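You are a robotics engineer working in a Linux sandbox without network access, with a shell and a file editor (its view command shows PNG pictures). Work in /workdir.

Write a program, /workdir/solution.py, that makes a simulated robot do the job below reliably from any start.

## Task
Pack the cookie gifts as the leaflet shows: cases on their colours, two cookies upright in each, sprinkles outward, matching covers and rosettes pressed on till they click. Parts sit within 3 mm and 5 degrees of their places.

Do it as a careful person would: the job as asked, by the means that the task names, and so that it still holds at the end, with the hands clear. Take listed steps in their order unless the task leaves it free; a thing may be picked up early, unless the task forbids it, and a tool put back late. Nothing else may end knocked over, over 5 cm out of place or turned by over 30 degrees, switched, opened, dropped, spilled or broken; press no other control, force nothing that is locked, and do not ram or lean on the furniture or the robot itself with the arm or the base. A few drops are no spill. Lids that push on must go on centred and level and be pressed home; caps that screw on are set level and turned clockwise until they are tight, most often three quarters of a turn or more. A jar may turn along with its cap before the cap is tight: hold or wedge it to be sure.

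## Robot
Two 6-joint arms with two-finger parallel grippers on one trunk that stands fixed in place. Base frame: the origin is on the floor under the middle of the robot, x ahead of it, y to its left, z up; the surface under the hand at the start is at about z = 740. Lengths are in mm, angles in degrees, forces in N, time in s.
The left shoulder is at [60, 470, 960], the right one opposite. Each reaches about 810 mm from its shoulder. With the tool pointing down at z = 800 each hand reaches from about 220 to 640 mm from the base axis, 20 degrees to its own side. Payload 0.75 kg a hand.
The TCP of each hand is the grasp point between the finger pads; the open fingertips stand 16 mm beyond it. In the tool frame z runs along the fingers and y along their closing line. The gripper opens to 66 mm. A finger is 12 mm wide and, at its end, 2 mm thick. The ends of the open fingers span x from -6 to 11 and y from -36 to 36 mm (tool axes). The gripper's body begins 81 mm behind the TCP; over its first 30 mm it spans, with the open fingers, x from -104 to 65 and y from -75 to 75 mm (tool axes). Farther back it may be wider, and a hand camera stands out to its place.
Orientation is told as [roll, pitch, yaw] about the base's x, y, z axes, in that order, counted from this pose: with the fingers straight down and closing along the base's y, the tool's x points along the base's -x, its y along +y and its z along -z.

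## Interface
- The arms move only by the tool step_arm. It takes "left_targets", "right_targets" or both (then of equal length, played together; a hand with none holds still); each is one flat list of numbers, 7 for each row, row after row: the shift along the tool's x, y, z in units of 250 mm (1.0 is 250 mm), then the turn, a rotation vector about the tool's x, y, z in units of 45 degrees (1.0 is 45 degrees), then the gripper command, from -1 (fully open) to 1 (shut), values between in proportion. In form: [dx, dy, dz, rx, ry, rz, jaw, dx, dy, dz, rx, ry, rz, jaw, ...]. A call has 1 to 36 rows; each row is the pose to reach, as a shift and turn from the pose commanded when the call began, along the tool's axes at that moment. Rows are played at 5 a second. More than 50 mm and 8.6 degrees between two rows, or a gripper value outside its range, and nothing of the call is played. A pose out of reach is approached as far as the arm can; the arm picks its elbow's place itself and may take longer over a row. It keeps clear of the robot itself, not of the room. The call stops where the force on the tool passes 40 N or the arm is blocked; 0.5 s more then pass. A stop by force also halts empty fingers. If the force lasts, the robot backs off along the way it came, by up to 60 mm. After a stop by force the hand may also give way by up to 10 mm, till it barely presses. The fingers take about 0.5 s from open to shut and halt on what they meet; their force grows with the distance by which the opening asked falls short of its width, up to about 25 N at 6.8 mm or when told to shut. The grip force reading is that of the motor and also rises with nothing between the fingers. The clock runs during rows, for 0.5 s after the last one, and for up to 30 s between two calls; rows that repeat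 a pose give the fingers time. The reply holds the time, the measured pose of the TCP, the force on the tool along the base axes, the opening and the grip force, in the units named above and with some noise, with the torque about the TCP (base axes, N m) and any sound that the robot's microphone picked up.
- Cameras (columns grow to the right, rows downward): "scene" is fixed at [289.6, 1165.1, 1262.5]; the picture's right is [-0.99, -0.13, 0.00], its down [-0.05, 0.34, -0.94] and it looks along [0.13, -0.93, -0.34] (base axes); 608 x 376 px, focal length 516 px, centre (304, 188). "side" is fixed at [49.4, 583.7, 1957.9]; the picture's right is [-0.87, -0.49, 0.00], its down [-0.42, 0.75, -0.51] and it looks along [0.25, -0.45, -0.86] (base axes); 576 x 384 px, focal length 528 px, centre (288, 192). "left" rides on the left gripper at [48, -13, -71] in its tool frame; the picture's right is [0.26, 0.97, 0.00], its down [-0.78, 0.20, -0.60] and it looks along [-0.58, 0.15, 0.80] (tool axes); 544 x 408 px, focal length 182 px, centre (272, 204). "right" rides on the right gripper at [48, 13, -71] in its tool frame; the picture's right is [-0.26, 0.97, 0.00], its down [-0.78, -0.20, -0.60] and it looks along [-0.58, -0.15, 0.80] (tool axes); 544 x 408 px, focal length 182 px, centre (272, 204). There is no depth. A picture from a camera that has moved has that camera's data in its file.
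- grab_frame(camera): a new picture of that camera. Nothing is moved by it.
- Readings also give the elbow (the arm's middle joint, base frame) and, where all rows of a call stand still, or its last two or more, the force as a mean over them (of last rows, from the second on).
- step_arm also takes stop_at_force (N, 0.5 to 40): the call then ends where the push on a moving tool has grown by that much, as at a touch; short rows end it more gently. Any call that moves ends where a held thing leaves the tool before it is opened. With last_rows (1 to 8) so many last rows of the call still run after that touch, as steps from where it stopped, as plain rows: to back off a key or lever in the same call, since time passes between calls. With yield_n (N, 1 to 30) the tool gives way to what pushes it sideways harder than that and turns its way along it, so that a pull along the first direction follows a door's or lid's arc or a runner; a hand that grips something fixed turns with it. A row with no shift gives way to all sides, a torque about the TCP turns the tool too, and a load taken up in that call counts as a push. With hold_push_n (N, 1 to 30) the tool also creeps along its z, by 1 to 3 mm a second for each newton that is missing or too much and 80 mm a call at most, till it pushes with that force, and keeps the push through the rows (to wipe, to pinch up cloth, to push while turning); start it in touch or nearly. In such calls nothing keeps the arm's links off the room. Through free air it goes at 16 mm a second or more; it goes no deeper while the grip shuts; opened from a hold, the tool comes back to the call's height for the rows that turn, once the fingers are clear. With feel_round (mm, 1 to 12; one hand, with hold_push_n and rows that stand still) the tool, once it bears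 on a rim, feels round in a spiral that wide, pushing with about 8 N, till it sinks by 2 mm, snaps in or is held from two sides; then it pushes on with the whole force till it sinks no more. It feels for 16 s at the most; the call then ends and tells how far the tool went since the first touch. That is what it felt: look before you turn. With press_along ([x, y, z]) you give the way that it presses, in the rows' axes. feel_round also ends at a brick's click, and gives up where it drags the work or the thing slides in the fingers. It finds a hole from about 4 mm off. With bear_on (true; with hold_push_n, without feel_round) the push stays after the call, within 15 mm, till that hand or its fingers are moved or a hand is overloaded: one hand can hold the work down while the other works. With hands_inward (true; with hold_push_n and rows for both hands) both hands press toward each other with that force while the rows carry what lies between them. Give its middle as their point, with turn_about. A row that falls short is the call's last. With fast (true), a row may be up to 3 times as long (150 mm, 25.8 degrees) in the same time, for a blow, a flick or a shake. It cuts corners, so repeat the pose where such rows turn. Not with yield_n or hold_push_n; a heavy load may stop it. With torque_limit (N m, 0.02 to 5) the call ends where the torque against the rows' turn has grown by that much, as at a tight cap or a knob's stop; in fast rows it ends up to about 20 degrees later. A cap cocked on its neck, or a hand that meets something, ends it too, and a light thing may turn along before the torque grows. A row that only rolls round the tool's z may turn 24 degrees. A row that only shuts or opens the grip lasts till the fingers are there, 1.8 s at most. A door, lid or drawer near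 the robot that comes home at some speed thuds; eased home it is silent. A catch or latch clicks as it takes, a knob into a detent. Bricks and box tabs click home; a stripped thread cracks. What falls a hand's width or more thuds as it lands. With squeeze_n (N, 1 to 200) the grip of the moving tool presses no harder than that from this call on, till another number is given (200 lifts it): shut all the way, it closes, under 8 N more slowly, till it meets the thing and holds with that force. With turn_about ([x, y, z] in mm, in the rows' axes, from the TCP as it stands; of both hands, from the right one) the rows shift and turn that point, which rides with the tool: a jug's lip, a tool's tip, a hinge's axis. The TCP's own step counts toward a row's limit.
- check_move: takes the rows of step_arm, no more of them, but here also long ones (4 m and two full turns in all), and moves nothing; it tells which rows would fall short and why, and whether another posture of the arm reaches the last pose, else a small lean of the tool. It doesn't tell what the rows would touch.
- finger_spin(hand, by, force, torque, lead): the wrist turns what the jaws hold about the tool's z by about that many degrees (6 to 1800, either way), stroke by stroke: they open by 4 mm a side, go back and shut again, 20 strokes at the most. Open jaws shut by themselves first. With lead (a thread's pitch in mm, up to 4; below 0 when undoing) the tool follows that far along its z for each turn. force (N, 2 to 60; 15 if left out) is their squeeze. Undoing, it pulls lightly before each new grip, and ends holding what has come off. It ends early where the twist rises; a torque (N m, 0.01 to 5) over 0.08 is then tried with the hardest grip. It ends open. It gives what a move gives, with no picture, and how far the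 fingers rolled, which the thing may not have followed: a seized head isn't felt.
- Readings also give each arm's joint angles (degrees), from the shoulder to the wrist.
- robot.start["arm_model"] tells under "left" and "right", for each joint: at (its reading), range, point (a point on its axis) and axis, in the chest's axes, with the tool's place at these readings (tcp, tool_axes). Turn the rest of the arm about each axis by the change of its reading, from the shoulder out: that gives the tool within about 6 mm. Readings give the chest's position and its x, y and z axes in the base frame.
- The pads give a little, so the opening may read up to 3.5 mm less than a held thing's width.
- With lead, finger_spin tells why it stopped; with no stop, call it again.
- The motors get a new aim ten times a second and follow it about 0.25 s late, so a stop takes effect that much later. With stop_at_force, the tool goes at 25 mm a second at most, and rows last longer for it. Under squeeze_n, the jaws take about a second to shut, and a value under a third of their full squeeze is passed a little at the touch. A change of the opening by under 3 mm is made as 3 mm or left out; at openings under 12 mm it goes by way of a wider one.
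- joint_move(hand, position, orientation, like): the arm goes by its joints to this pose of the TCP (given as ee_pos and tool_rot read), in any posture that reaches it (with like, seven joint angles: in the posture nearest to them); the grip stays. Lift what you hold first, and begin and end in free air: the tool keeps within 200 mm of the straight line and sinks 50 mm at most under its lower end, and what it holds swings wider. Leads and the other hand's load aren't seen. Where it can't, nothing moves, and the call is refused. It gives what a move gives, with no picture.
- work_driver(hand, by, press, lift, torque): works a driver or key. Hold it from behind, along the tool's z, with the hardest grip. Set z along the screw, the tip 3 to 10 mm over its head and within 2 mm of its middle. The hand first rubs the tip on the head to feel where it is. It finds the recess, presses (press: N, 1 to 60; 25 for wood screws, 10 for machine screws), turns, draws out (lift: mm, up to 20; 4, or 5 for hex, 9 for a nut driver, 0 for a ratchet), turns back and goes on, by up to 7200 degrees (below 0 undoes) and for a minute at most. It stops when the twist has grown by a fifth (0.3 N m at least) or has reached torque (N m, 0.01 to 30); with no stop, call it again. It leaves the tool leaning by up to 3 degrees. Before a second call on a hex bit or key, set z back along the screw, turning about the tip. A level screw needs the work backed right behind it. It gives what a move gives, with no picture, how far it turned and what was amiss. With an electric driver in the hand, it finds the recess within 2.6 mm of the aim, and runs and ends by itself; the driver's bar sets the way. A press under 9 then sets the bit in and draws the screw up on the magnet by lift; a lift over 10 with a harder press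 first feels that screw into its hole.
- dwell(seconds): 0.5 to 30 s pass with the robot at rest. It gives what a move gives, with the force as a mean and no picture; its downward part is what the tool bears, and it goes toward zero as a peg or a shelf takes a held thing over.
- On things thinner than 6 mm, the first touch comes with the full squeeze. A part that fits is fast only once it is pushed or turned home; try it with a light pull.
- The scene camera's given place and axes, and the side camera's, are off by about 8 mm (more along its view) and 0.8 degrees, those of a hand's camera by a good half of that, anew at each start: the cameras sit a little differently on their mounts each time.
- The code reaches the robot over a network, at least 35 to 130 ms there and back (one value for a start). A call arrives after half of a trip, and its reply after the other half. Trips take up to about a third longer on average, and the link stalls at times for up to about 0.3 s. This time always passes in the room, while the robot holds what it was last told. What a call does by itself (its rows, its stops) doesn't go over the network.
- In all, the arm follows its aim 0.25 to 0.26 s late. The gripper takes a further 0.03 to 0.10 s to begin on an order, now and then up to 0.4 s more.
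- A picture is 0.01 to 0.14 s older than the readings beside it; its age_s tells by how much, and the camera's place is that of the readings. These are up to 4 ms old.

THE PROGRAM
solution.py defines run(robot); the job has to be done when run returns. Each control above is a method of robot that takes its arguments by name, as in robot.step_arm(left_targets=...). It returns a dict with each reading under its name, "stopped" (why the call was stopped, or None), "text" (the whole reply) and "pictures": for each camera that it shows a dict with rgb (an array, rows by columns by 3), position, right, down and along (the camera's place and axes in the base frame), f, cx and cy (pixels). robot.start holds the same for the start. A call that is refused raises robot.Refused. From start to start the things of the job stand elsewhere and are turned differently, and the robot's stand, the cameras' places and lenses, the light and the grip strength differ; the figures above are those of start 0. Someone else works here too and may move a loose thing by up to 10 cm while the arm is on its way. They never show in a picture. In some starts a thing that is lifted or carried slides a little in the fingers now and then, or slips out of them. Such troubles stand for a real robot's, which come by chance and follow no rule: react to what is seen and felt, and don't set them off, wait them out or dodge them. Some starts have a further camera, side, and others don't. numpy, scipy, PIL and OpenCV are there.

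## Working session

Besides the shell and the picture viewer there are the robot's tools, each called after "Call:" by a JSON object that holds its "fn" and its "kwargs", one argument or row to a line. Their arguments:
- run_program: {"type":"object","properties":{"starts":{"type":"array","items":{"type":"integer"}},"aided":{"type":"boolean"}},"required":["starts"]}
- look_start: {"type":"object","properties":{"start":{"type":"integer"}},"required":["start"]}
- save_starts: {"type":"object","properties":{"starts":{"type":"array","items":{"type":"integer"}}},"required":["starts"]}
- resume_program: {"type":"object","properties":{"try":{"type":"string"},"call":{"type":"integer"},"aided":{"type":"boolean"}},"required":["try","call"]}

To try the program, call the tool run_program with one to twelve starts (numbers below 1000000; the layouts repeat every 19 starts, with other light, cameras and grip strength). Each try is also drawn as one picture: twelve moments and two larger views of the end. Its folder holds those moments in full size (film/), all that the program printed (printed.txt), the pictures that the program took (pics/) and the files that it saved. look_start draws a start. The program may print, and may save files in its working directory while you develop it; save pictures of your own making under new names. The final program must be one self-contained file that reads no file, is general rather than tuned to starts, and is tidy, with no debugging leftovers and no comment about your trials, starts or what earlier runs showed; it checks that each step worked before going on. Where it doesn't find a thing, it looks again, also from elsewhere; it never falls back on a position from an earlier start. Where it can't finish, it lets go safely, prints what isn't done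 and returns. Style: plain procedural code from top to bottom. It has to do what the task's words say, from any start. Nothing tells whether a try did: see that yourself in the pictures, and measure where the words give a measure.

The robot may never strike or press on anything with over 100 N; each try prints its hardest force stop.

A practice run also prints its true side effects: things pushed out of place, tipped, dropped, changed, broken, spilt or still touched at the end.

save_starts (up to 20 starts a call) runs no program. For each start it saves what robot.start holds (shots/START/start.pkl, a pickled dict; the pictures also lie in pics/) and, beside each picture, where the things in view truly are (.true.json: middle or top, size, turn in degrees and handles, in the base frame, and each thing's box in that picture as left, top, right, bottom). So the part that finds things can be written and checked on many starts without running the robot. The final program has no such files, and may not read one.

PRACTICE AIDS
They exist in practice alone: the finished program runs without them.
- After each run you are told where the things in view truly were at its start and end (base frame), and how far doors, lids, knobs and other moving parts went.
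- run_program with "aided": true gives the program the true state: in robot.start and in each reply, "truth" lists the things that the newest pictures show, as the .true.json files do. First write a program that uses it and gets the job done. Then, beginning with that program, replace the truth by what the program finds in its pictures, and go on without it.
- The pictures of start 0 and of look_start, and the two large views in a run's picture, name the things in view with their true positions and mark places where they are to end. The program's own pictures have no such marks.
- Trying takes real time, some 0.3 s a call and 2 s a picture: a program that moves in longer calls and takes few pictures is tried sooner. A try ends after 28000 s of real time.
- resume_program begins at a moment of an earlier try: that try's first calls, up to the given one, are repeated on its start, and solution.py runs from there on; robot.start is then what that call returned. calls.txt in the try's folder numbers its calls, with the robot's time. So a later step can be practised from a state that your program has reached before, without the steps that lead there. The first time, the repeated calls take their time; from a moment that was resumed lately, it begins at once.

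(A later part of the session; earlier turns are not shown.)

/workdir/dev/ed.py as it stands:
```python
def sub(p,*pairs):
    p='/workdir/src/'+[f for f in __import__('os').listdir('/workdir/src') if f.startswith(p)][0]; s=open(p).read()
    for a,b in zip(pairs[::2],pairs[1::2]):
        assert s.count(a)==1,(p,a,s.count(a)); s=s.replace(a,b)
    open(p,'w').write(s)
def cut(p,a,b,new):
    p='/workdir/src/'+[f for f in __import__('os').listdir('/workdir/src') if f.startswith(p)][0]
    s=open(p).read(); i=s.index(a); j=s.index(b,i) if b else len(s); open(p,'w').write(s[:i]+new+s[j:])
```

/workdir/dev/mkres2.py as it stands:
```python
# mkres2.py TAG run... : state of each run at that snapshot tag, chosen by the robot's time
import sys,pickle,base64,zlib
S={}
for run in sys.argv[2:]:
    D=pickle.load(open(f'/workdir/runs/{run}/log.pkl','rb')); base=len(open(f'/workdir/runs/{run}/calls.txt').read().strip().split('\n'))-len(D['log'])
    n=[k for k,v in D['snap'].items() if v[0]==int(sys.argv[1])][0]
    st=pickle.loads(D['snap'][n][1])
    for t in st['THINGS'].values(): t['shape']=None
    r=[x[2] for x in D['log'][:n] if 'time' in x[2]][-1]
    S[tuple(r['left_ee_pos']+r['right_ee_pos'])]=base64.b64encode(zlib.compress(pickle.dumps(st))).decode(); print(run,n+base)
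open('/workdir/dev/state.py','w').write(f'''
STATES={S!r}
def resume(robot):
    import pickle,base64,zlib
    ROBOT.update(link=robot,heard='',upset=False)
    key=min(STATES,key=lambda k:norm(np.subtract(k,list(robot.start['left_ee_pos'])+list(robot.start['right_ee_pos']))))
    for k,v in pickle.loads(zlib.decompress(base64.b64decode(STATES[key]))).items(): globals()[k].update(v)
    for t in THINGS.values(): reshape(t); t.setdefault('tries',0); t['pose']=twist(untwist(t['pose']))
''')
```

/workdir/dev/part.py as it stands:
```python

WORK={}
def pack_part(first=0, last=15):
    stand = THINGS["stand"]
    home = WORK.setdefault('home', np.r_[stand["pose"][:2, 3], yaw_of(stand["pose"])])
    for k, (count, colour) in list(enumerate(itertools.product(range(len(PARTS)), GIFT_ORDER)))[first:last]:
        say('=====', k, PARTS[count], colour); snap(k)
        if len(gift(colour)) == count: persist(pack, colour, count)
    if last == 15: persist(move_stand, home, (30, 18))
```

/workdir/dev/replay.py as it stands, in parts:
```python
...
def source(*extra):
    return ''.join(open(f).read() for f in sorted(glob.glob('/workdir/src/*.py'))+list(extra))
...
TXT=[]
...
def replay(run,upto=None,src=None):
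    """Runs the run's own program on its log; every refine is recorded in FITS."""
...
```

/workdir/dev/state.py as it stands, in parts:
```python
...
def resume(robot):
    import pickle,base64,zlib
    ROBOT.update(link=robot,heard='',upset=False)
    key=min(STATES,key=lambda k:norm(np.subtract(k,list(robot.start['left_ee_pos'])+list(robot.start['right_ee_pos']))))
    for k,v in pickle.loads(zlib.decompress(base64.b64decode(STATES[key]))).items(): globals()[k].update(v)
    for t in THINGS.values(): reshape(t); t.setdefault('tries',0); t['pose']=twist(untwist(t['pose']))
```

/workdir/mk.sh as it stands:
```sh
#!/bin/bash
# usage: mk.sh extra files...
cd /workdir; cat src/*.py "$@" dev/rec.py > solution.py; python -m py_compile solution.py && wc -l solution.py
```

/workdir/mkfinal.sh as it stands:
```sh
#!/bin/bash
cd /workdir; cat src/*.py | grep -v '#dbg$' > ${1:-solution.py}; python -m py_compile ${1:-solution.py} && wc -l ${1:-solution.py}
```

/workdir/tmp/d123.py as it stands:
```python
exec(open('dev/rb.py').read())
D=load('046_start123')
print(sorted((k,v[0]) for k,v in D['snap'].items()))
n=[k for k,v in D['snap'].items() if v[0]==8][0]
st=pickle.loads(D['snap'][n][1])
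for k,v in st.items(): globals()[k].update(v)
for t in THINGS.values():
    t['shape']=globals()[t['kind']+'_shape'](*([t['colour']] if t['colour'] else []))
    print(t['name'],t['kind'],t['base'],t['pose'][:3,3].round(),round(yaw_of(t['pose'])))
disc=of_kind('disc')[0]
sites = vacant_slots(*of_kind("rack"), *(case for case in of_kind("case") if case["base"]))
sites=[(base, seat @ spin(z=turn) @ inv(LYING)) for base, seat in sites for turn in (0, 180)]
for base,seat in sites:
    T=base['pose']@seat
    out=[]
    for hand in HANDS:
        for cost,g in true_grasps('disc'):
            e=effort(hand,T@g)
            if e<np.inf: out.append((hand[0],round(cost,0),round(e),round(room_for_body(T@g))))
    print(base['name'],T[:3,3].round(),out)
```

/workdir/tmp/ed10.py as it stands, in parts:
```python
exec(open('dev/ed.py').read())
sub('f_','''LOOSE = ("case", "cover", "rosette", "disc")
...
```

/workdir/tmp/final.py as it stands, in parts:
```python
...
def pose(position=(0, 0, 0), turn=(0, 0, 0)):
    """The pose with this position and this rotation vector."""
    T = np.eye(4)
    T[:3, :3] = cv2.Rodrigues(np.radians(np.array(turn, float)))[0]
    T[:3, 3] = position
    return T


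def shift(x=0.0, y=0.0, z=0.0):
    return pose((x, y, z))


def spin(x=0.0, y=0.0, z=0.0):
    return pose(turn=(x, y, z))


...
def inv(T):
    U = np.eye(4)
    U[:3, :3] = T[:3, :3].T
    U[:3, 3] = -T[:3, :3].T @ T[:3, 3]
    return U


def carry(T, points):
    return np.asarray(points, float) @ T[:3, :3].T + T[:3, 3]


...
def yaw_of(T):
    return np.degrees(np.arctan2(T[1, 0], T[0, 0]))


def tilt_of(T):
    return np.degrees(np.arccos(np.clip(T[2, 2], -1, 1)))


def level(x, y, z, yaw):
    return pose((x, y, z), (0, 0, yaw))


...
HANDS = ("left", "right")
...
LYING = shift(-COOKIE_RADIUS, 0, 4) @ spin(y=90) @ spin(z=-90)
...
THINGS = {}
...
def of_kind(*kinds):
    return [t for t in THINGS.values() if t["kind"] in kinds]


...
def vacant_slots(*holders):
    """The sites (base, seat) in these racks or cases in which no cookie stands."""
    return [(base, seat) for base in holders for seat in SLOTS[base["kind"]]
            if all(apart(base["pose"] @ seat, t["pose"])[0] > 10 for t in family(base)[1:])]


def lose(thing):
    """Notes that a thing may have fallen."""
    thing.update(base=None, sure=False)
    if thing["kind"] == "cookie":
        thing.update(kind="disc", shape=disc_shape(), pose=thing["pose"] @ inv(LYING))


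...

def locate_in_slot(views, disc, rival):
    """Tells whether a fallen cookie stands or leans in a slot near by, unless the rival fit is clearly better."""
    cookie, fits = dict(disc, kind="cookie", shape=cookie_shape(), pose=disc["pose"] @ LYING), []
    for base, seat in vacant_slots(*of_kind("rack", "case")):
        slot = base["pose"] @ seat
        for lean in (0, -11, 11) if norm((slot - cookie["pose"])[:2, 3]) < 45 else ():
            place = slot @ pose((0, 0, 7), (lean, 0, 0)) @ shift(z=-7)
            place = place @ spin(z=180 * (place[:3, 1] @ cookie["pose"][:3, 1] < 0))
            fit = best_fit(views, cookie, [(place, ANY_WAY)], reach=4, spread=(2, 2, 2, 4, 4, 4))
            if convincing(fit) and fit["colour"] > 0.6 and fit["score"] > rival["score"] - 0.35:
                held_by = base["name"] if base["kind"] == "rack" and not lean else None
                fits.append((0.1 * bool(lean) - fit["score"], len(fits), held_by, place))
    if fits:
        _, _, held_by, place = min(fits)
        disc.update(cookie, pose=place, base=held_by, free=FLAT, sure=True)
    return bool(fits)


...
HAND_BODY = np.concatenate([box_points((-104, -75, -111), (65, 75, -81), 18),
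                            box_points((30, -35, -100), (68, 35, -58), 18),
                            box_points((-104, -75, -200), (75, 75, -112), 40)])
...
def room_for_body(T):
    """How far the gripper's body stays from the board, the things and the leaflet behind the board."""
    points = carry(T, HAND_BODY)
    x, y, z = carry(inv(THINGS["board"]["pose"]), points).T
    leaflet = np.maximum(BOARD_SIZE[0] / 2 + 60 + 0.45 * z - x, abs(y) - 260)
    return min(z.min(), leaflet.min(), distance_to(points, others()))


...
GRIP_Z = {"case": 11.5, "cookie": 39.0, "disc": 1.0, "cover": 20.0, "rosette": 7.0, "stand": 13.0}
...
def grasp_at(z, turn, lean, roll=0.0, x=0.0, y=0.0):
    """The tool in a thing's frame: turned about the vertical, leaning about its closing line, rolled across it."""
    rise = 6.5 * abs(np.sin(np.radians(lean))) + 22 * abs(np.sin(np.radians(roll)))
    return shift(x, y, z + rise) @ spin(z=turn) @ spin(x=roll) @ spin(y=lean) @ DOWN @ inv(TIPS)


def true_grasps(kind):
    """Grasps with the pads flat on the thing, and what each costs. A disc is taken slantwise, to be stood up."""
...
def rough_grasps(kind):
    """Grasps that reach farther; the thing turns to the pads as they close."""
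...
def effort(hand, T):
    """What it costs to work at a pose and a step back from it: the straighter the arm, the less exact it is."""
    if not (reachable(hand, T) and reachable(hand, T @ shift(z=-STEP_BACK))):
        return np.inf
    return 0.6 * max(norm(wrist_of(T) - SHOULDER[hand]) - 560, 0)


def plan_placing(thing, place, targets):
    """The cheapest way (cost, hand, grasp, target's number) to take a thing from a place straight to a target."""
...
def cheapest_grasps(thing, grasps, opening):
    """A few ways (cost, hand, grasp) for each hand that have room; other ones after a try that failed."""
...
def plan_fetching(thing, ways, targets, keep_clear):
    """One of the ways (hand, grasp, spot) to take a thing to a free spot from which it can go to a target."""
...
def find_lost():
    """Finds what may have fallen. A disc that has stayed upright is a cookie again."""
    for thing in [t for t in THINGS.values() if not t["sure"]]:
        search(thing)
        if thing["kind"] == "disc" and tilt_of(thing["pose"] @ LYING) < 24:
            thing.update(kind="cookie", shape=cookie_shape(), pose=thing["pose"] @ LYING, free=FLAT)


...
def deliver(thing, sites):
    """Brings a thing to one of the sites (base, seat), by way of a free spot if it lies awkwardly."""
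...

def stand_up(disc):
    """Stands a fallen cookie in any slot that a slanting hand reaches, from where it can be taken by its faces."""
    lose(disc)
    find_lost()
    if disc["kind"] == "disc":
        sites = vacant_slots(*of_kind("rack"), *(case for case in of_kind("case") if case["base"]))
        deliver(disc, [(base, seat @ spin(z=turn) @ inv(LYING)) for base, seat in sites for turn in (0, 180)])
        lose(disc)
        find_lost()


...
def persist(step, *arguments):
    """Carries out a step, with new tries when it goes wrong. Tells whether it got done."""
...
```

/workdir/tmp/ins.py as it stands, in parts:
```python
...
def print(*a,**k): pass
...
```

```bash
cd /workdir && cat > tmp/e.py <<'E'
exec(open('dev/ed.py').read())
sub('j_','''def stand_up(disc):
    """Stands a fallen cookie in any slot that a slanting hand reaches, from where it can be taken by its faces."""
    lose(disc)
    find_lost()
    if disc["kind"] == "disc":
        sites = vacant_slots(*of_kind("rack"), *(case for case in of_kind("case") if case["base"]))
        deliver(disc, [(base, seat @ spin(z=turn) @ inv(LYING)) for base, seat in sites for turn in (0, 180)])
''','''def disc_sites(*leans):
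    """Sites in which a disc leans so, and that a hand reaches with a grasp that also takes it off the board."""
    grasps = [grasp for _, grasp in true_grasps("disc") if carry(grasp, HAND_BODY)[:, 2].min() > 11]
    slots = vacant_slots(*of_kind("rack"), *(case for case in of_kind("case") if case["base"]))
    sites = [(base, leant(seat @ spin(z=turn), lean) @ inv(LYING))
             for (base, seat), turn, lean in itertools.product(slots, (0, 180), leans)]
    return [(base, seat) for base, seat in sites
            if any(effort(hand, T) < 30 and room_for_body(T) > 6 for hand in HANDS for T in base["pose"] @ seat @ grasps)]


def stand_up(disc):
    """Stands a fallen cookie in any slot that a slanting hand reaches, from where it can be taken by its faces."""
    lose(disc)
    find_lost()
    if disc["kind"] == "disc":
        upright = disc_sites(0) if disc["tries"] % 3 else []
        deliver(disc, upright or disc_sites(-8, 0, 8))
''')
sub('f_','''def locate_in_slot(views, disc, rival):''','''def leant(slot, lean):
    """The pose of a cookie that leans so in a slot."""
    return slot @ pose((0, 0, 7), (lean, 0, 0)) @ shift(z=-7)


def locate_in_slot(views, disc, rival):''')
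sub('f_','''            place = slot @ pose((0, 0, 7), (lean, 0, 0)) @ shift(z=-7)
''','''            place = leant(slot, lean)
''')
E
python tmp/e.py; ./mk.sh; cat > tmp/d123d.py <<'E'
exec(open('tmp/d123.py').read().split("disc=of_kind")[0].replace("    print(t['name']","    #"))
import time
disc=of_kind('disc')[0]
for turn, way in ((0, 1), (180, -1)):
    print([(lean,round(carry(grasp_at(GRIP_Z['disc'], turn, way * lean, x=-0.1 * lean),HAND_BODY)[:,2].min(),1)) for lean in range(32,57,2)])
print(len(disc_sites(0)))
S=disc_sites(-8,0,8)
for b,s in S: print(b['name'],(b['pose']@s)[:3,3].round(),tilt_of(b['pose']@s@LYING).round())
targets=[b['pose']@s for b,s in S]
for place in (level(411,32,748,-143),):
    disc['pose']=place
    t0=time.time()
    ways = cheapest_grasps(disc, rough_grasps('disc'), 66)
    hand,grasp,spot=plan_fetching(disc,ways,targets,[])
    print(time.time()-t0,hand,spot[:2,3],yaw_of(spot),plan_placing(disc,spot,targets)[::3],plan_placing(disc,spot,targets)[1])
E
python tmp/d123d.py; cat dev/x15.py
```

```text
2255 solution.py
[(30, 0), (123, 1), (151, 2), (176, 3), (213, 4), (255, 5), (330, 6), (370, 7), (414, 8), (618, 9), (677, 10), (706, 12), (742, 13), (778, 8), (981, 15)]
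[(32, np.float64(30.0)), (34, np.float64(25.2)), (36, np.float64(20.4)), (38, np.float64(15.6)), (40, np.float64(10.7)), (42, np.float64(5.8)), (44, np.float64(1.0)), (46, np.float64(-3.9)), (48, np.float64(-8.8)), (50, np.float64(-13.6)), (52, np.float64(-18.5)), (54, np.float64(-23.3)), (56, np.float64(-28.1))]
[(32, np.float64(32.8)), (34, np.float64(29.6)), (36, np.float64(26.5)), (38, np.float64(23.3)), (40, np.float64(20.1)), (42, np.float64(16.8)), (44, np.float64(13.6)), (46, np.float64(10.3)), (48, np.float64(7.0)), (50, np.float64(3.8)), (52, np.float64(0.5)), (54, np.float64(-2.8)), (56, np.float64(-6.1))]
0
rack 1 [ 405. -298.  780.] 8.0
rack 1 [ 454. -298.  780.] 8.0
rack 1 [ 490. -298.  780.] 8.0
rack 2 [489. 162. 781.] 8.0
1.6452157497406006 left [410.85  31.99] -83.0 (np.float64(13.858697972186524), 2) right
def run(robot):
    resume(robot); pack_part(9,15)
    for hand in HANDS: persist(park, hand)
```

```bash
cd /workdir && python dev/mkres2.py 8 046_start123 && cat > dev/x18.py <<'E'
def run(robot):
    resume(robot); pack_part(8,9)
    for hand in HANDS: persist(park, hand)
E
./mk.sh dev/state.py dev/part.py dev/x18.py
```

```text
046_start123 414
2275 solution.py
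```

Call:
{"fn": "resume_program", "kwargs": {
  "try": "046_start123",
  "call": 414,
  "aided": true
}}

```text
start 123: the program ran to its end; ended at 964 s after 177 calls; force stops 0; side effects: none; picture: runs/047_start123/film.png
truly, at the start (base frame, mm): gift display stand middle [450.0, -97.0, 758.0], turned 93.0 degrees; pink cookie case middle [335.0, -237.0, 760.0], turned -126.0 degrees; gift cookie middle [409.0, 160.0, 780.0], turned -90.0 degrees; gift cookie middle [409.0, -300.0, 780.0], turned -90.0 degrees; red cookie case middle [278.0, 64.0, 760.0], turned -178.0 degrees; gift cookie middle [445.0, 160.0, 780.0], turned -90.0 degrees; gift cookie middle [445.0, -300.0, 780.0], turned -90.0 degrees; teal cookie case middle [295.0, -50.0, 760.0], turned 113.0 degrees; gift cookie middle [481.0, 160.0, 780.0], turned -90.0 degrees; gift cookie middle [481.0, -300.0, 780.0], turned -90.0 degrees; pink striped cover middle [414.0, -481.0, 774.0], turned 92.0 degrees; gold rosette middle [552.0, 197.0, 755.0], turned 97.0 degrees; red striped cover middle [606.0, -324.0, 771.0], turned 109.0 degrees; gold rosette middle [406.0, 251.0, 755.0], turned -176.0 degrees; teal striped cover middle [494.0, -475.0, 774.0], turned 10.0 degrees; gold rosette middle [277.0, 297.0, 755.0], turned 66.0 degrees
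truly, at the end (base frame, mm): gift display stand middle [311.0, -10.0, 758.0], turned 88.0 degrees; pink cookie case middle [308.0, -103.0, 772.0], turned -92.0 degrees; gift cookie middle [300.0, 82.0, 790.0], turned -93.0 degrees; gift cookie middle [294.0, -104.0, 790.0], turned -92.0 degrees; red cookie case middle [311.0, -11.0, 772.0], turned 88.0 degrees; gift cookie middle [323.0, -11.0, 791.0], turned 87.0 degrees; gift cookie middle [296.0, -11.0, 790.0], turned -92.0 degrees; teal cookie case middle [314.0, 81.0, 772.0], turned 88.0 degrees; gift cookie middle [326.0, 81.0, 790.0], turned 88.0 degrees; gift cookie middle [320.0, -105.0, 790.0], turned 88.0 degrees; pink striped cover middle [414.0, -481.0, 774.0], turned 92.0 degrees; gold rosette middle [552.0, 197.0, 755.0], turned 97.0 degrees; red striped cover middle [607.0, -324.0, 771.0], turned 109.0 degrees; gold rosette middle [406.0, 251.0, 755.0], turned -176.0 degrees; teal striped cover middle [494.0, -475.0, 774.0], turned 10.0 degrees; gold rosette middle [277.0, 297.0, 755.0], turned 66.0 degrees
Trouble: there is no cookie for the red gift.
Trouble: the cookie 5 has moved.
```

```bash
cd /workdir; cut -c1-170 runs/047_start123/say.txt | grep -v "^\[[0-9]*\]   touch" | head -90
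```

```text
[0] ===== 8 cookie red
[10] fit stand [-1.   0.2  1.   0.  -0.  -0. ] share 0.68 col 0.90 n 4335 
[10] fallen flat 1.34 any 1.67 tilt 48 [358.  24. 768.]
[10] in slot red case 0 [ 0.3  0.9  1.4 -0.2 -0.1 -1.2] share 0.55 col 0.40 n 523
[10] in slot red case -11 [-0.7 -0.3  0.1  0.5  1.   1.8] share 0.48 col 0.39 n 382
[10] in slot red case 11 [-1.2 -0.9  0.5  0.3  0.1 -2. ] share 0.50 col 0.39 n 383
[10] fit cookie 5 [ 19.6  16.1  19.6  46.6 -34.8 115.8] share 0.83 col 0.85 n 371 
[10] FETCH cookie 5 right cost 33 lean 32 [410.85  31.99] -82
[13] fit cookie 5 [-0.5 -0.3 -1.4  0.1  2.6 -2.1] share 0.86 col 0.94 n 170 
[15] fit cookie 5 [-0.2  0.2  1.3  4.   4.   0.2] share 0.86 col 0.95 n 202 
[18] closed 53.6 6.8
[20] held [-0.5  0.3  0.5  1.   2.8 -1.5] share 0.77 col 0.83 n 151 w 53.6
[23] held [ 0.1  0.3 -0.3  0.8 -0.3  0.1] share 0.75 col 0.93 n 154 w 53.6
[28] fit cookie 5 [-0.  -0.9  0.   0.  -0.  -0.5] share 0.85 col 0.86 n 167 
[28] DELIVER cookie 5 right lean 44 cost 14
[32] fit cookie 5 [-6.7  0.9  0.  -0.  -0.   0.8] share 0.79 col 0.91 n 127 
[34] fit cookie 5 [-0.8 -0.1  0.  -0.   0.   0.7] share 0.74 col 0.84 n 125 
[39] closed 53.6 6.4
[41] held [ 0.5  0.7  1.5  0.   0.8 -0.4] share 0.62 col 0.71 n 128 w 53.6
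[42] lookouts 25 [112, 110, 104]
[44] held [ 5.3  0.8  1.2 -0.6 -1.1  1.4] share 0.70 col 0.65 n 133 w 53.6
[44] fit rack 1 [ 0.6  0.9  0.   0.   0.  -0.1] share 0.96 col 0.96 n 206 
[49] held [ 0.   0.7  0.1 -0.3 -0.1 -0.1] share 0.64 col 0.66 n 133 w 53.6
[49] fit rack 1 [ 0.1  0.4 -0.2  0.   0.  -0. ] share 0.76 col 0.94 n 147 
[49]   OFF [18.4 -0.2  2.9 -0.3  0.5  0. ] [18.5 -0.1  3.3 -0.3  0.5  0. ]
[52] held [ 0.1  0.7 -0.   0.1 -0.5 -0.1] share 0.66 col 0.63 n 134 w 53.6
[52] fit rack 1 [-0.  0. -0.  0.  0. -0.] share 0.89 col 0.94 n 147 
[52]   OFF [18.5 -0.4  2.3  0.  -0.4 -0.2] [18.5 -0.4  2.4  0.  -0.4 -0.2]
[58] held [-4.   0.3 -2.7  1.  11.9  0.7] share 0.55 col 0.94 n 96 w 53.6
[58] fit rack 1 [-0. -0. -0.  0.  0. -0.] share 0.96 col 0.94 n 134 
[58]   OFF [ 6.4  0.4 -6.6  1.  10.6  0.5] [ 6.5  0.4 -6.6  1.  10.6  0.5]
[62] PLACED cookie 5 [ 0.3 -0.6  0.1 -1.9 -0.5  0.9] share 0.38 col 0.38 n 106
[62] fit rack 1 [0.  0.2 0.3 0.  0.  0. ] share 0.72 col 0.61 n 269 
[72] fit rack 1 [-0.8 -2.3 -0.6  0.   0.   0. ] share 0.93 col 0.97 n 539 
[72] fallen flat 0.73 any 1.19 tilt 90 [ 483. -297.  798.]
[72] in slot rack 1 0 [ 0.1 -0.  -2.2  0.7  0.   0.6] share 0.38 col 0.38 n 409
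[72] in slot rack 1 -11 [-0.4 -0.5 -0.3  1.3  3.1  2.1] share 0.40 col 0.38 n 526
[72] in slot rack 1 11 [-0.1 -0.4 -0.4 -0.   0.9  1.8] share 0.33 col 0.38 n 335
[72] in slot rack 1 0 [ 0.5 -1.2  0.1 -1.8 -0.8 -0.6] share 0.43 col 0.24 n 505
[72] in slot rack 1 -11 [ 0.2 -0.  -0.3  1.4  0.2 -1.5] share 0.37 col 0.26 n 337
[72] in slot rack 1 11 [ 0.5  1.1 -0.6  1.5 -1.5  0.1] share 0.39 col 0.38 n 441
[72] fit cookie 5 [  16.6    2.3   11.  -107.9  100.8   25.5] share 0.42 col 0.77 n 573 BAD
[100] fit cookie 5 [ -3.1   0.2  -0.    0.   -0.  175.5] share 0.47 col 0.74 n 447 
[100] TROUBLE there is no cookie for the red gift 
[109] fit rack 1 [ 0.  -0.1  0.2  0.   0.   0. ] share 0.92 col 0.97 n 542 
[109] fallen flat 0.72 any 1.25 tilt 86 [ 496. -299.  791.]
[109] in slot rack 1 0 [ 0.1  0.  -2.   1.   0.6 -0.4] share 0.38 col 0.38 n 412
[109] in slot rack 1 -11 [ 0.3 -0.2 -0.6  0.4  0.6  2.2] share 0.37 col 0.38 n 512
[109] in slot rack 1 11 [ 0.  -0.1 -1.1  1.1  0.8  1.7] share 0.30 col 0.38 n 329
[109] in slot rack 1 0 [ 0.7 -1.3  0.2 -2.1 -1.5 -0.1] share 0.43 col 0.22 n 480
[109] in slot rack 1 -11 [ 0.3 -0.4 -0.5  0.7 -0.6 -2.7] share 0.36 col 0.29 n 343
[109] in slot rack 1 11 [ 0.6  1.4 -0.4  1.8 -1.6 -0.2] share 0.38 col 0.38 n 447
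[109] fit cookie 5 [-14.8  -0.6  -2.3  11.2  22.7 -96.5] share 0.48 col 0.77 n 533 
[109] FETCH cookie 5 right cost 40 lean 40 [ 321.55 -288.21] 157
[112] fit cookie 5 [  1.1  -3.   -0.4   2.6   1.7 -44. ] share 0.48 col 0.89 n 121 
[112] TROUBLE the cookie 5 has moved 
[124] fit rack 1 [-0.  -0.  -0.1  0.   0.   0. ] share 0.91 col 0.97 n 551 
[124] fallen flat 0.82 any 1.65 tilt 68 [ 497. -296.  789.]
[124] in slot rack 1 0 [ 0.5  0.6 -1.6  1.4 -1.1  0.4] share 0.40 col 0.38 n 441
[124] in slot rack 1 -11 [ 0.3 -0.  -2.2  1.7  0.1  0.2] share 0.44 col 0.38 n 549
[124] in slot rack 1 11 [ 0.2 -1.  -0.6 -0.8  0.4  0.7] share 0.31 col 0.38 n 329
[124] in slot rack 1 0 [ 0.4 -1.2  0.3 -2.5 -1.3  0.3] share 0.43 col 0.22 n 522
[124] in slot rack 1 -11 [ 0.3  0.7  0.3  0.2 -0.4  1.3] share 0.39 col 0.41 n 340
[124] in slot rack 1 11 [ 0.6  1.2 -0.5  1.  -1.4 -0.2] share 0.44 col 0.38 n 441
[124] fit cookie 5 [ -3.4   5.4   0.3  23.2   7.9 -24.2] share 0.75 col 0.90 n 371 
[127] fit cookie 5 [3.4 0.5 0.4 0.  0.  1.5] share 0.71 col 0.75 n 249 
[127] sprinkles 1 0.17
[130] fit cookie 5 [-3.5  2.7 -2.5 -0.  -0.  -5.9] share 0.72 col 0.68 n 111 
[130] sprinkles -1 0.03
[130] DELIVER cookie 5 right lean 0 cost 1
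[134] fit cookie 5 [ 1.  -4.3  0.6 -0.   0.   3.7] share 0.73 col 0.94 n 207 
[136] fit cookie 5 [ 0.5  1.6  2.1 -0.  -0.   2.7] share 0.69 col 0.88 n 163 
[143] closed 8.1 4.9
[145] held [ 0.3 -0.  -0.   0.   0.2  0. ] share 0.67 col 0.50 n 12 w 8.1
[146] lookouts 18 [391, 376, 372]
[148] held [ 0. -0. -0.  0.  0.  0.] share 0.50 col 0.50 n 12 w 8.1
[148] fit red case [ 0.6  0.6  1.7  0.   0.  -0.7] share 0.68 col 0.84 n 393 
[155] held [ 0.  -0.  -0.  -0.   0.1 -0. ] share 0.58 col 0.50 n 12 w 8.1
[155] fit red case [-0.1  0.  -0.  -0.  -0.   0. ] share 0.59 col 0.78 n 289 
[155]   OFF [ 0.   1.4 24.3  0.5 -0.  -0.1] [ 0.2  1.4 24.3  0.5 -0.  -0.1]
[155]      true [ -0.5 -14.   43. ] yaw -1.0 tilt 90
[159] held [-0.1 -0.  -0.  -0.   0.1 -0. ] share 0.58 col 0.50 n 12 w 8.1
[159] fit red case [-0.1  0.  -0.   0.  -0.   0. ] share 0.61 col 0.81 n 292 
[159]   OFF [-0.  -0.  23.9  0.2  0.2 -0. ] [ 0.1 -0.  23.9  0.2  0.2 -0. ]
[159]      true [ -0.5 -13.   43. ] yaw 0.0 tilt 90
[172] held [ 0.7  0.  -0.   0.   0.1  0. ] share 1.00 col 0.50 n 6 w 8.1
[172] fit red case [ 0.1 -0.  -0.1 -0.   0.  -0. ] share 0.59 col 0.86 n 215 
[172]   OFF [ 1.6 -0.7 -0.7  0.2  0.4 -0.1] [ 1.5 -0.6 -0.6  0.2  0.4 -0.1]
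[172]      true [ -1.6 -12.1  18. ] yaw -1.0 tilt 90
[175] PLACED cookie 5 [ 0.5  0.8 -0.   1.9 -0.2 -2.8] share 0.76 col 0.85 n 213
```

View /workdir/runs/047_start123/film.png

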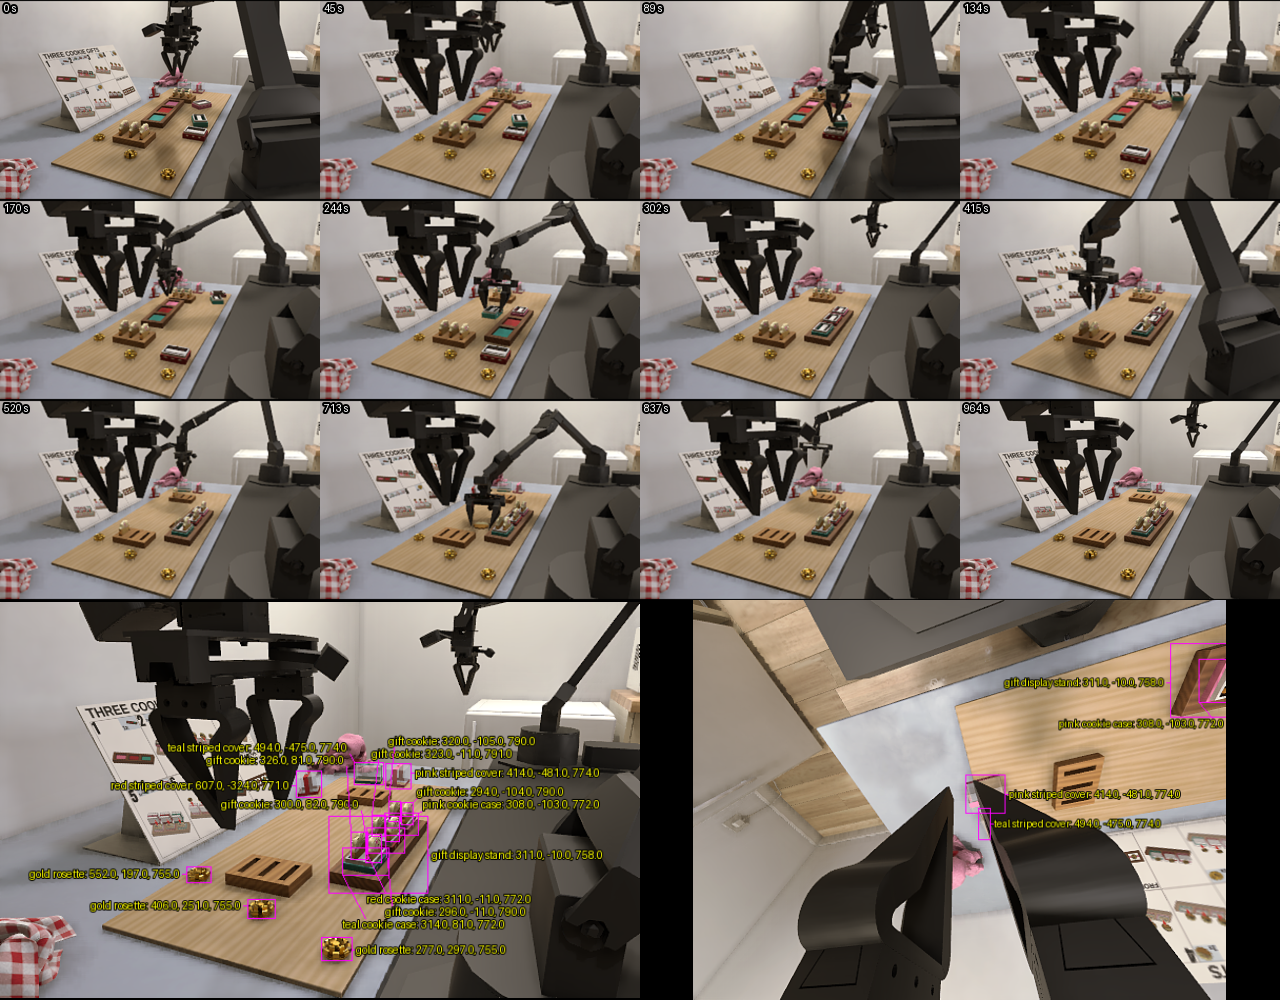

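```bash
cd /workdir && ls runs/047_start123/pics | sed -n 1,200p | tr '\n' ' ' | cut -c1-1500; grep -n "touch" runs/047_start123/say.txt | head -12; cat dev/replay.py | head -60
```

```text
458_left.json 458_left.png 463_right.json 463_right.png 466_right.json 466_right.png 469_right.json 469_right.png 472_right.json 472_right.png 474_right.json 474_right.png 480_right.json 480_right.png 483_right.json 483_right.png 488_right.json 488_right.png 492_right.json 492_right.png 494_right.json 494_right.png 502_right.json 502_right.png 503_right.json 503_right.png 505_right.json 505_right.png 510_right.json 510_right.png 513_right.json 513_right.png 519_right.json 519_right.png 523_right.json 523_right.png 528_right.json 528_right.png 531_right.json 531_right.png 534_right.json 534_right.png 538_left.json 538_left.png 540_left.json 540_left.png 542_left.json 542_left.png 545_left.json 545_left.png 547_left.json 547_left.png 549_left.json 549_left.png 553_right.json 553_right.png 555_right.json 555_right.png 557_right.json 557_right.png 559_right.json 559_right.png 561_right.json 561_right.png 563_right.json 563_right.png 567_right.json 567_right.png 570_right.json 570_right.png 573_right.json 573_right.png 576_right.json 576_right.png 582_right.json 582_right.png 586_right.json 586_right.png 589_right.json 589_right.png 592_right.json 592_right.png 595_right.json 595_right.png 599_right.json 599_right.png 601_right.json 601_right.png 610_right.json 610_right.png 611_right.json 611_right.png 614_right.json 614_right.png 621_right.json 621_right.png 625_right.json 625_right.png 638_right.json 638_right.png 641_right.json 641_right.png 
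29:[53]   touch 15.6 force 6.1 lag 2.4
30:[54]   touch 14.5 force 6.6 lag 2.8
31:[55]   touch 13.6 force 5.4 lag 3.6
32:[56]   touch 13.5 force 5.6 lag 5.0
33:[57]   touch 12.5 force 7.3 lag 5.5
91:[160]   touch 13.8 force 2.4 lag 0.4
92:[161]   touch 11.9 force 3.1 lag -0.0
93:[162]   touch 10.6 force 2.6 lag 0.2
94:[163]   touch 8.9 force 2.5 lag -0.0
95:[164]   touch 6.7 force 1.9 lag -0.8
96:[165]   touch 5.6 force 2.4 lag -0.5
97:[166]   touch 3.7 force 1.3 lag -1.1
import pickle, numpy as np, cv2, glob, sys, os, json
np.set_printoptions(precision=2,suppress=True,linewidth=200)
class End(BaseException): pass
_IDX={}
def loadpic(run,n,c,meta):
    if run not in _IDX: _IDX[run]=[(f,json.load(open(f))) for f in sorted(glob.glob(run+'/pics/*.json'),key=lambda f:int(os.path.basename(f).split('_')[0])) if 'true' not in f]
    f=[f for f,j in _IDX[run] if f.endswith(c+'.json') and np.allclose(j['position'],meta['position'],atol=.06) and abs(j.get('age_s',0)-meta.get('age_s',0))<6e-4]
    d=dict(meta); d['file']=f[0][:-5]+'.png'; d['rgb']=cv2.imread(d['file'])[...,::-1].copy(); return d
class Fake:
    class Refused(Exception): pass
    def __init__(s,run,hook=None):
        D=pickle.load(open(run+'/log.pkl','rb')); s.run=run; s.log=D['log']; s.n=0; s.hook=hook; s.snap=D['snap']; s.start=dict(D['start'])
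        s.base=0
        if os.path.exists(run+'/calls.txt'): s.base=len(open(run+'/calls.txt').read().strip().split('\n'))-len(s.log)
        s.start['pictures']={c:loadpic(run,s.base,c,p) for c,p in s.start['pictures'].items() if c in('left','right') and not s.base}
    def __getattr__(s,name):
        def f(**kw):
            if s.n>=len(s.log): raise End('log ended')
            n,k,r=s.log[s.n]
            if n!=name: raise End(f'call {s.n+1}: {name} instead of {n}')
            s.n+=1; r=dict(r)
            if 'refused' in r: raise s.Refused(r['refused'])
            r['pictures']={c:loadpic(s.run,s.n+s.base,c,p) for c,p in r['pictures'].items()}
            if s.hook: s.hook(s.n,name,kw,r)
            return r
        return f
def source(*extra):
    return ''.join(open(f).read() for f in sorted(glob.glob('/workdir/src/*.py'))+list(extra))
from PIL import Image
sys.path.insert(0,'/workdir/dev'); from mont import mont
def views_of(run):
    F=Fake(run); start_arms(F); V=[]
    while F.n<len(F.log):
        n,k,r=F.log[F.n]
        if n=='grab_frame': V.append(look(k['camera'])); V[-1]['n']=F.n
        else:
            F.n+=1
            if 'left_width' in r: take_readings(r)
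    return F,V
def overlay(view,items,sc=2,mask=False,col=(0,0,255)):
    im=cv2.resize(np.clip(view['image'],0,255).astype(np.uint8),None,fx=sc,fy=sc,interpolation=cv2.INTER_CUBIC)
    if mask: m=cv2.resize(finger_mask(view),None,fx=sc,fy=sc)>.5; im[m,1]=im[m,1]//2+60
    for form,seen,solids in items:
        for u in outline(view,form,seen,solids)[1]: cv2.circle(im,tuple(int(v) for v in np.round((u+.5)*sc*4-2)),4,col,-1,cv2.LINE_AA,2)
    return im
def truth_of(st):
    o={}
    for f in glob.glob(f'/workdir/shots/{st%19}/pics/*.true.json'):
        for t in json.load(open(f))['things']: o[(t['name'],tuple(t['centre']))]=t
    return list(o.values())
TXT=[]
def say(*a): TXT.append(' '.join(str(x) for x in a))
def snap(tag): pass
def replay(run,upto=None,src=None):
    """Runs the run's own program on its log; every refine is recorded in FITS."""
    global FITS,F
    s=src or open(run+'/solution.py').read().split('# ======== development wrapper')[0]; exec(s,globals()); FITS=[]; F=Fake(run); rf=refine; lk=look; ROBOT['truth']=None
    if upto: F.log=F.log[:upto]
    def refine2(views,thing,oth,*a,**k):
        f=rf(views,thing,oth,*a,**k); FITS.append(dict(n=views[-1].get('n'),views=views,thing=dict(thing),others=[dict(o) for o in oth],fit=f)); return f
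```

```bash
cd /workdir && python - <<'E'
import cv2,numpy as np
ims=[cv2.imread(f'runs/047_start123/pics/{n}_right.png') for n in (463,466,472,474,480,483)]
cv2.imwrite('tmp/m.png',np.vstack([np.hstack(ims[:3]),np.hstack(ims[3:])]))
E
```

```text
(no output)
```

View /workdir/tmp/m.png

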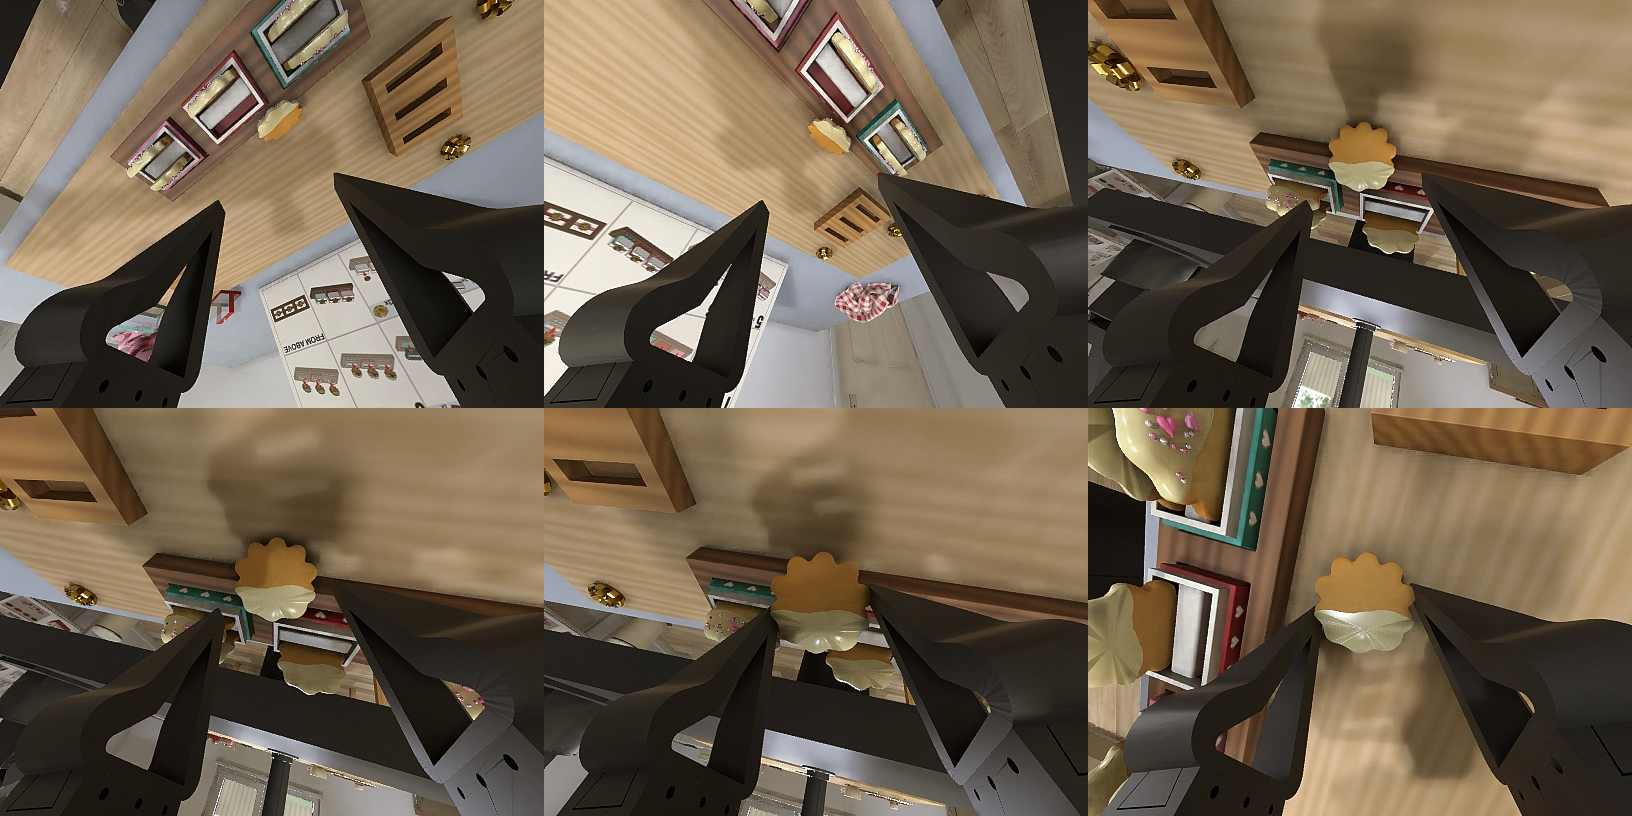

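```bash
cd /workdir && python - <<'E'
import cv2,numpy as np
ims=[cv2.imread(f'runs/047_start123/pics/{n}_right.png') for n in (513,519,523,531,586,601)]
cv2.imwrite('tmp/m.png',np.vstack([np.hstack(ims[:3]),np.hstack(ims[3:])]))
E
```

```text
(no output)
```

View /workdir/tmp/m.png

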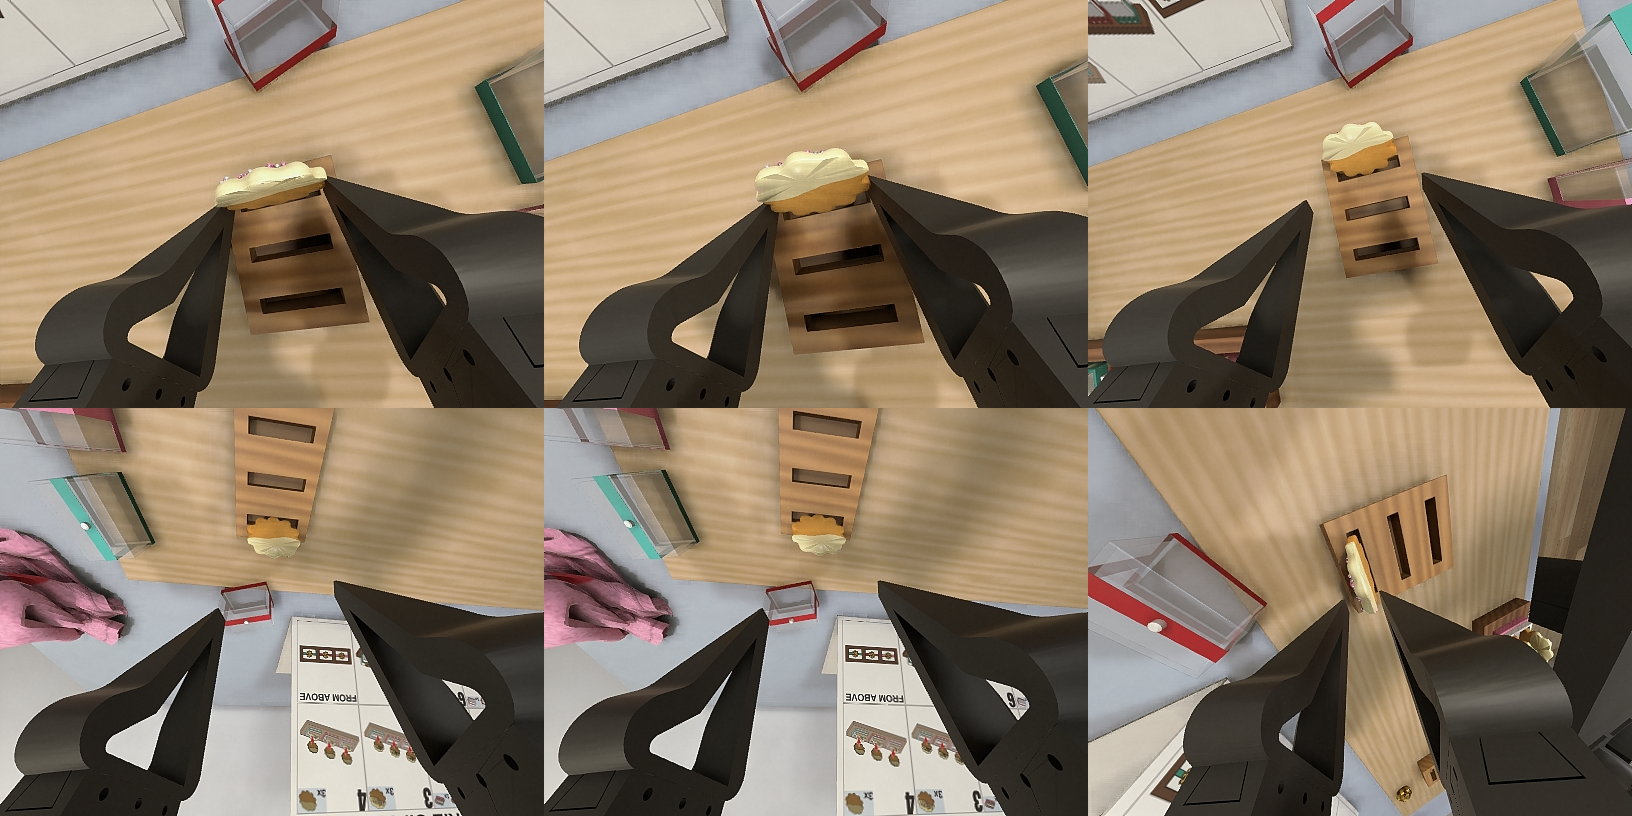

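```bash
cd /workdir && cp -r src src_v047 && cat > tmp/e.py <<'E'
exec(open('dev/ed.py').read())
sub('f_','''    """The pose of a cookie that leans so in a slot."""
    return slot @ pose((0, 0, 7), (lean, 0, 0)) @ shift(z=-7)
''','''    """The pose of a cookie that leans so in a slot; to lean farther than the slot's play, it sits higher."""
    return slot @ pose((0, 0, max(abs(lean) - 4, 7)), (lean, 0, 0)) @ shift(z=-7)
''')
sub('f_','for lean in (0, -11, 11) if','for lean in (0, -11, 11, -20, 20) if')
sub('j_','''    return [(base, seat) for base, seat in sites
            if any(effort(hand, T) < 30 and room_for_body(T) > 6 for hand in HANDS for T in base["pose"] @ seat @ grasps)]
''','''    return [(base, seat) for base, seat in sites
            if any(effort(hand, T) < 30 and room_for_body(T) > 6
                   for hand in HANDS for T in base["pose"] @ seat @ grasps)]
''')
E
python tmp/e.py; cat > tmp/r47.py <<'E'
exec(open('dev/replay.py').read())
replay('/workdir/runs/047_start123',upto=73,src=source('dev/state.py','dev/part.py','dev/x18.py').replace("def run(robot):\n    start_arms","def run0(robot):\n    start_arms"))
print('\n'.join(t[:150] for t in TXT[-22:]))
print([(t['name'],t['kind'],t['base'],t['pose'][:3,3].round(),round(tilt_of(t['pose']))) for t in THINGS.values() if t['name']=='cookie 5'])
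E
time python tmp/r47.py; sed -n 60,75p dev/replay.py
```

```text
        f=rf(views,thing,oth,*a,**k); FITS.append(dict(n=views[-1].get('n'),views=views,thing=dict(thing),others=[dict(o) for o in oth],fit=f)); return f
    def look2(h): v=lk(h); v['n']=F.n; VIEWS[F.n]=v; return v
    globals().update(refine=refine2,look=look2,VIEWS={})
    try: globals()['run'](F)
    except End as e: print('replay:',e)
    globals().update(refine=rf,look=lk)
def showfit(n,sc=1.4,crop=(0,0,544,300)):
    v=VIEWS[n]; it=[(f['thing']['shape'],inv(view_camera(v))@f['fit']['pose'],blockers(v,f['others'])) for f in FITS if f['n']==n]
    im=overlay(v,it,sc); c=[int(x*sc) for x in crop]; return im[c[1]:c[3],c[0]:c[2]]
def truth(*a): passTraceback (most recent call last):
  File "/workdir/tmp/r47.py", line 2, in <module>
    replay('/workdir/runs/047_start123',upto=73,src=source('dev/state.py','dev/part.py','dev/x18.py').replace("def run(robot):\n    start_arms","def run0(robot):\n    start_arms"))
    ~~~~~~^^^^^^^^^^^^^^^^^^^^^^^^^^^^^^^^^^^^^^^^^^^^^^^^^^^^^^^^^^^^^^^^^^^^^^^^^^^^^^^^^^^^^^^^^^^^^^^^^^^^^^^^^^^^^^^^^^^^^^^^^^^^^^^^^^^^^^^^^^^^^^^^^^^^^^^^^^^^^^^^^^^^^^^^^^
  File "<string>", line 63, in replay
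  File "<string>", line 2231, in run
  File "<string>", line 2220, in resume
NameError: name 'reshape' is not defined. Did you mean: 'shape'?

real	0m0.493s
user	0m0.558s
sys	0m0.054s
```

```bash
cd /workdir && sed -i "1a def reshape(t): t['shape']=globals()[t['kind']+'_shape'](*([t['colour']] if t['colour'] else []))" tmp/r47.py && time python tmp/r47.py
```

```text
replay: log ended
  touch 15.6 force 6.1 lag 2.4
  touch 14.5 force 6.6 lag 2.8
  touch 13.6 force 5.4 lag 3.6
  touch 13.5 force 5.6 lag 5.0
  touch 12.5 force 7.3 lag 5.5
held [-4.   0.3 -2.7  1.  11.9  0.7] share 0.55 col 0.94 n 96 w 53.6
fit rack 1 [-0. -0. -0.  0.  0. -0.] share 0.96 col 0.94 n 134 
  OFF [ 6.4  0.4 -6.6  1.  10.6  0.5] [ 6.5  0.4 -6.6  1.  10.6  0.5]
PLACED cookie 5 [ 0.3 -0.6  0.1 -1.9 -0.5  0.9] share 0.38 col 0.38 n 106
fit rack 1 [0.  0.2 0.3 0.  0.  0. ] share 0.72 col 0.61 n 269 
fit rack 1 [-0.8 -2.3 -0.6  0.   0.   0. ] share 0.93 col 0.97 n 539 
fallen flat 0.73 any 1.19 tilt 90 [ 483. -297.  798.]
in slot rack 1 0 [ 0.1 -0.  -2.2  0.7  0.   0.6] share 0.38 col 0.38 n 409
in slot rack 1 -11 [-0.4 -0.5 -0.3  1.3  3.1  2.1] share 0.40 col 0.38 n 526
in slot rack 1 11 [-0.1 -0.4 -0.4 -0.   0.9  1.8] share 0.33 col 0.38 n 335
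in slot rack 1 -20 [-0.5 -0.7  1.1 -1.4 -1.   1.5] share 0.30 col 0.38 n 378
in slot rack 1 20 [ 0.3 -0.8  0.7 -0.7  1.2 -0.5] share 0.23 col 0.38 n 334
in slot rack 1 0 [ 0.5 -1.2  0.1 -1.8 -0.8 -0.6] share 0.43 col 0.24 n 505
in slot rack 1 -11 [ 0.2 -0.  -0.3  1.4  0.2 -1.5] share 0.37 col 0.26 n 337
in slot rack 1 11 [ 0.5  1.1 -0.6  1.5 -1.5  0.1] share 0.39 col 0.38 n 441
in slot rack 1 -20 [-0.6  1.3  0.1 -2.1 -1.7 -0.8] share 0.54 col 0.90 n 344
in slot rack 1 20 [-0.3 -0.6  0.8 -2.2 -1.   2.6] share 0.40 col 0.38 n 424
[('cookie 5', 'cookie', None, array([ 480., -298.,  763.]), 20)]
real	0m26.514s
user	0m41.385s
sys	0m1.210s
```

```bash
cd /workdir && rm -rf src_v047 && cp -r src src_v048 && ./mkfinal.sh && awk 'length>120' solution.py | wc -l; grep -n "say(\|snap(\|truth\|#dbg\|open(" solution.py | head; python -m pyflakes solution.py 2>/dev/null | head; sed -n 1,16p solution.py
```

```text
2182 solution.py
0
"""Packs three cookie gifts: cases, cookies, covers and rosettes, in the leaflet's order.

Lengths are in mm and angles in degrees. A pose is a 4 x 4 matrix in the base frame.
"""
import contextlib
import itertools

import cv2
import numpy as np
from scipy.spatial import ConvexHull
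from scipy.spatial.transform import Rotation


# ---------------------------------------------------------------- geometry

def pose(position=(0, 0, 0), turn=(0, 0, 0)):
```

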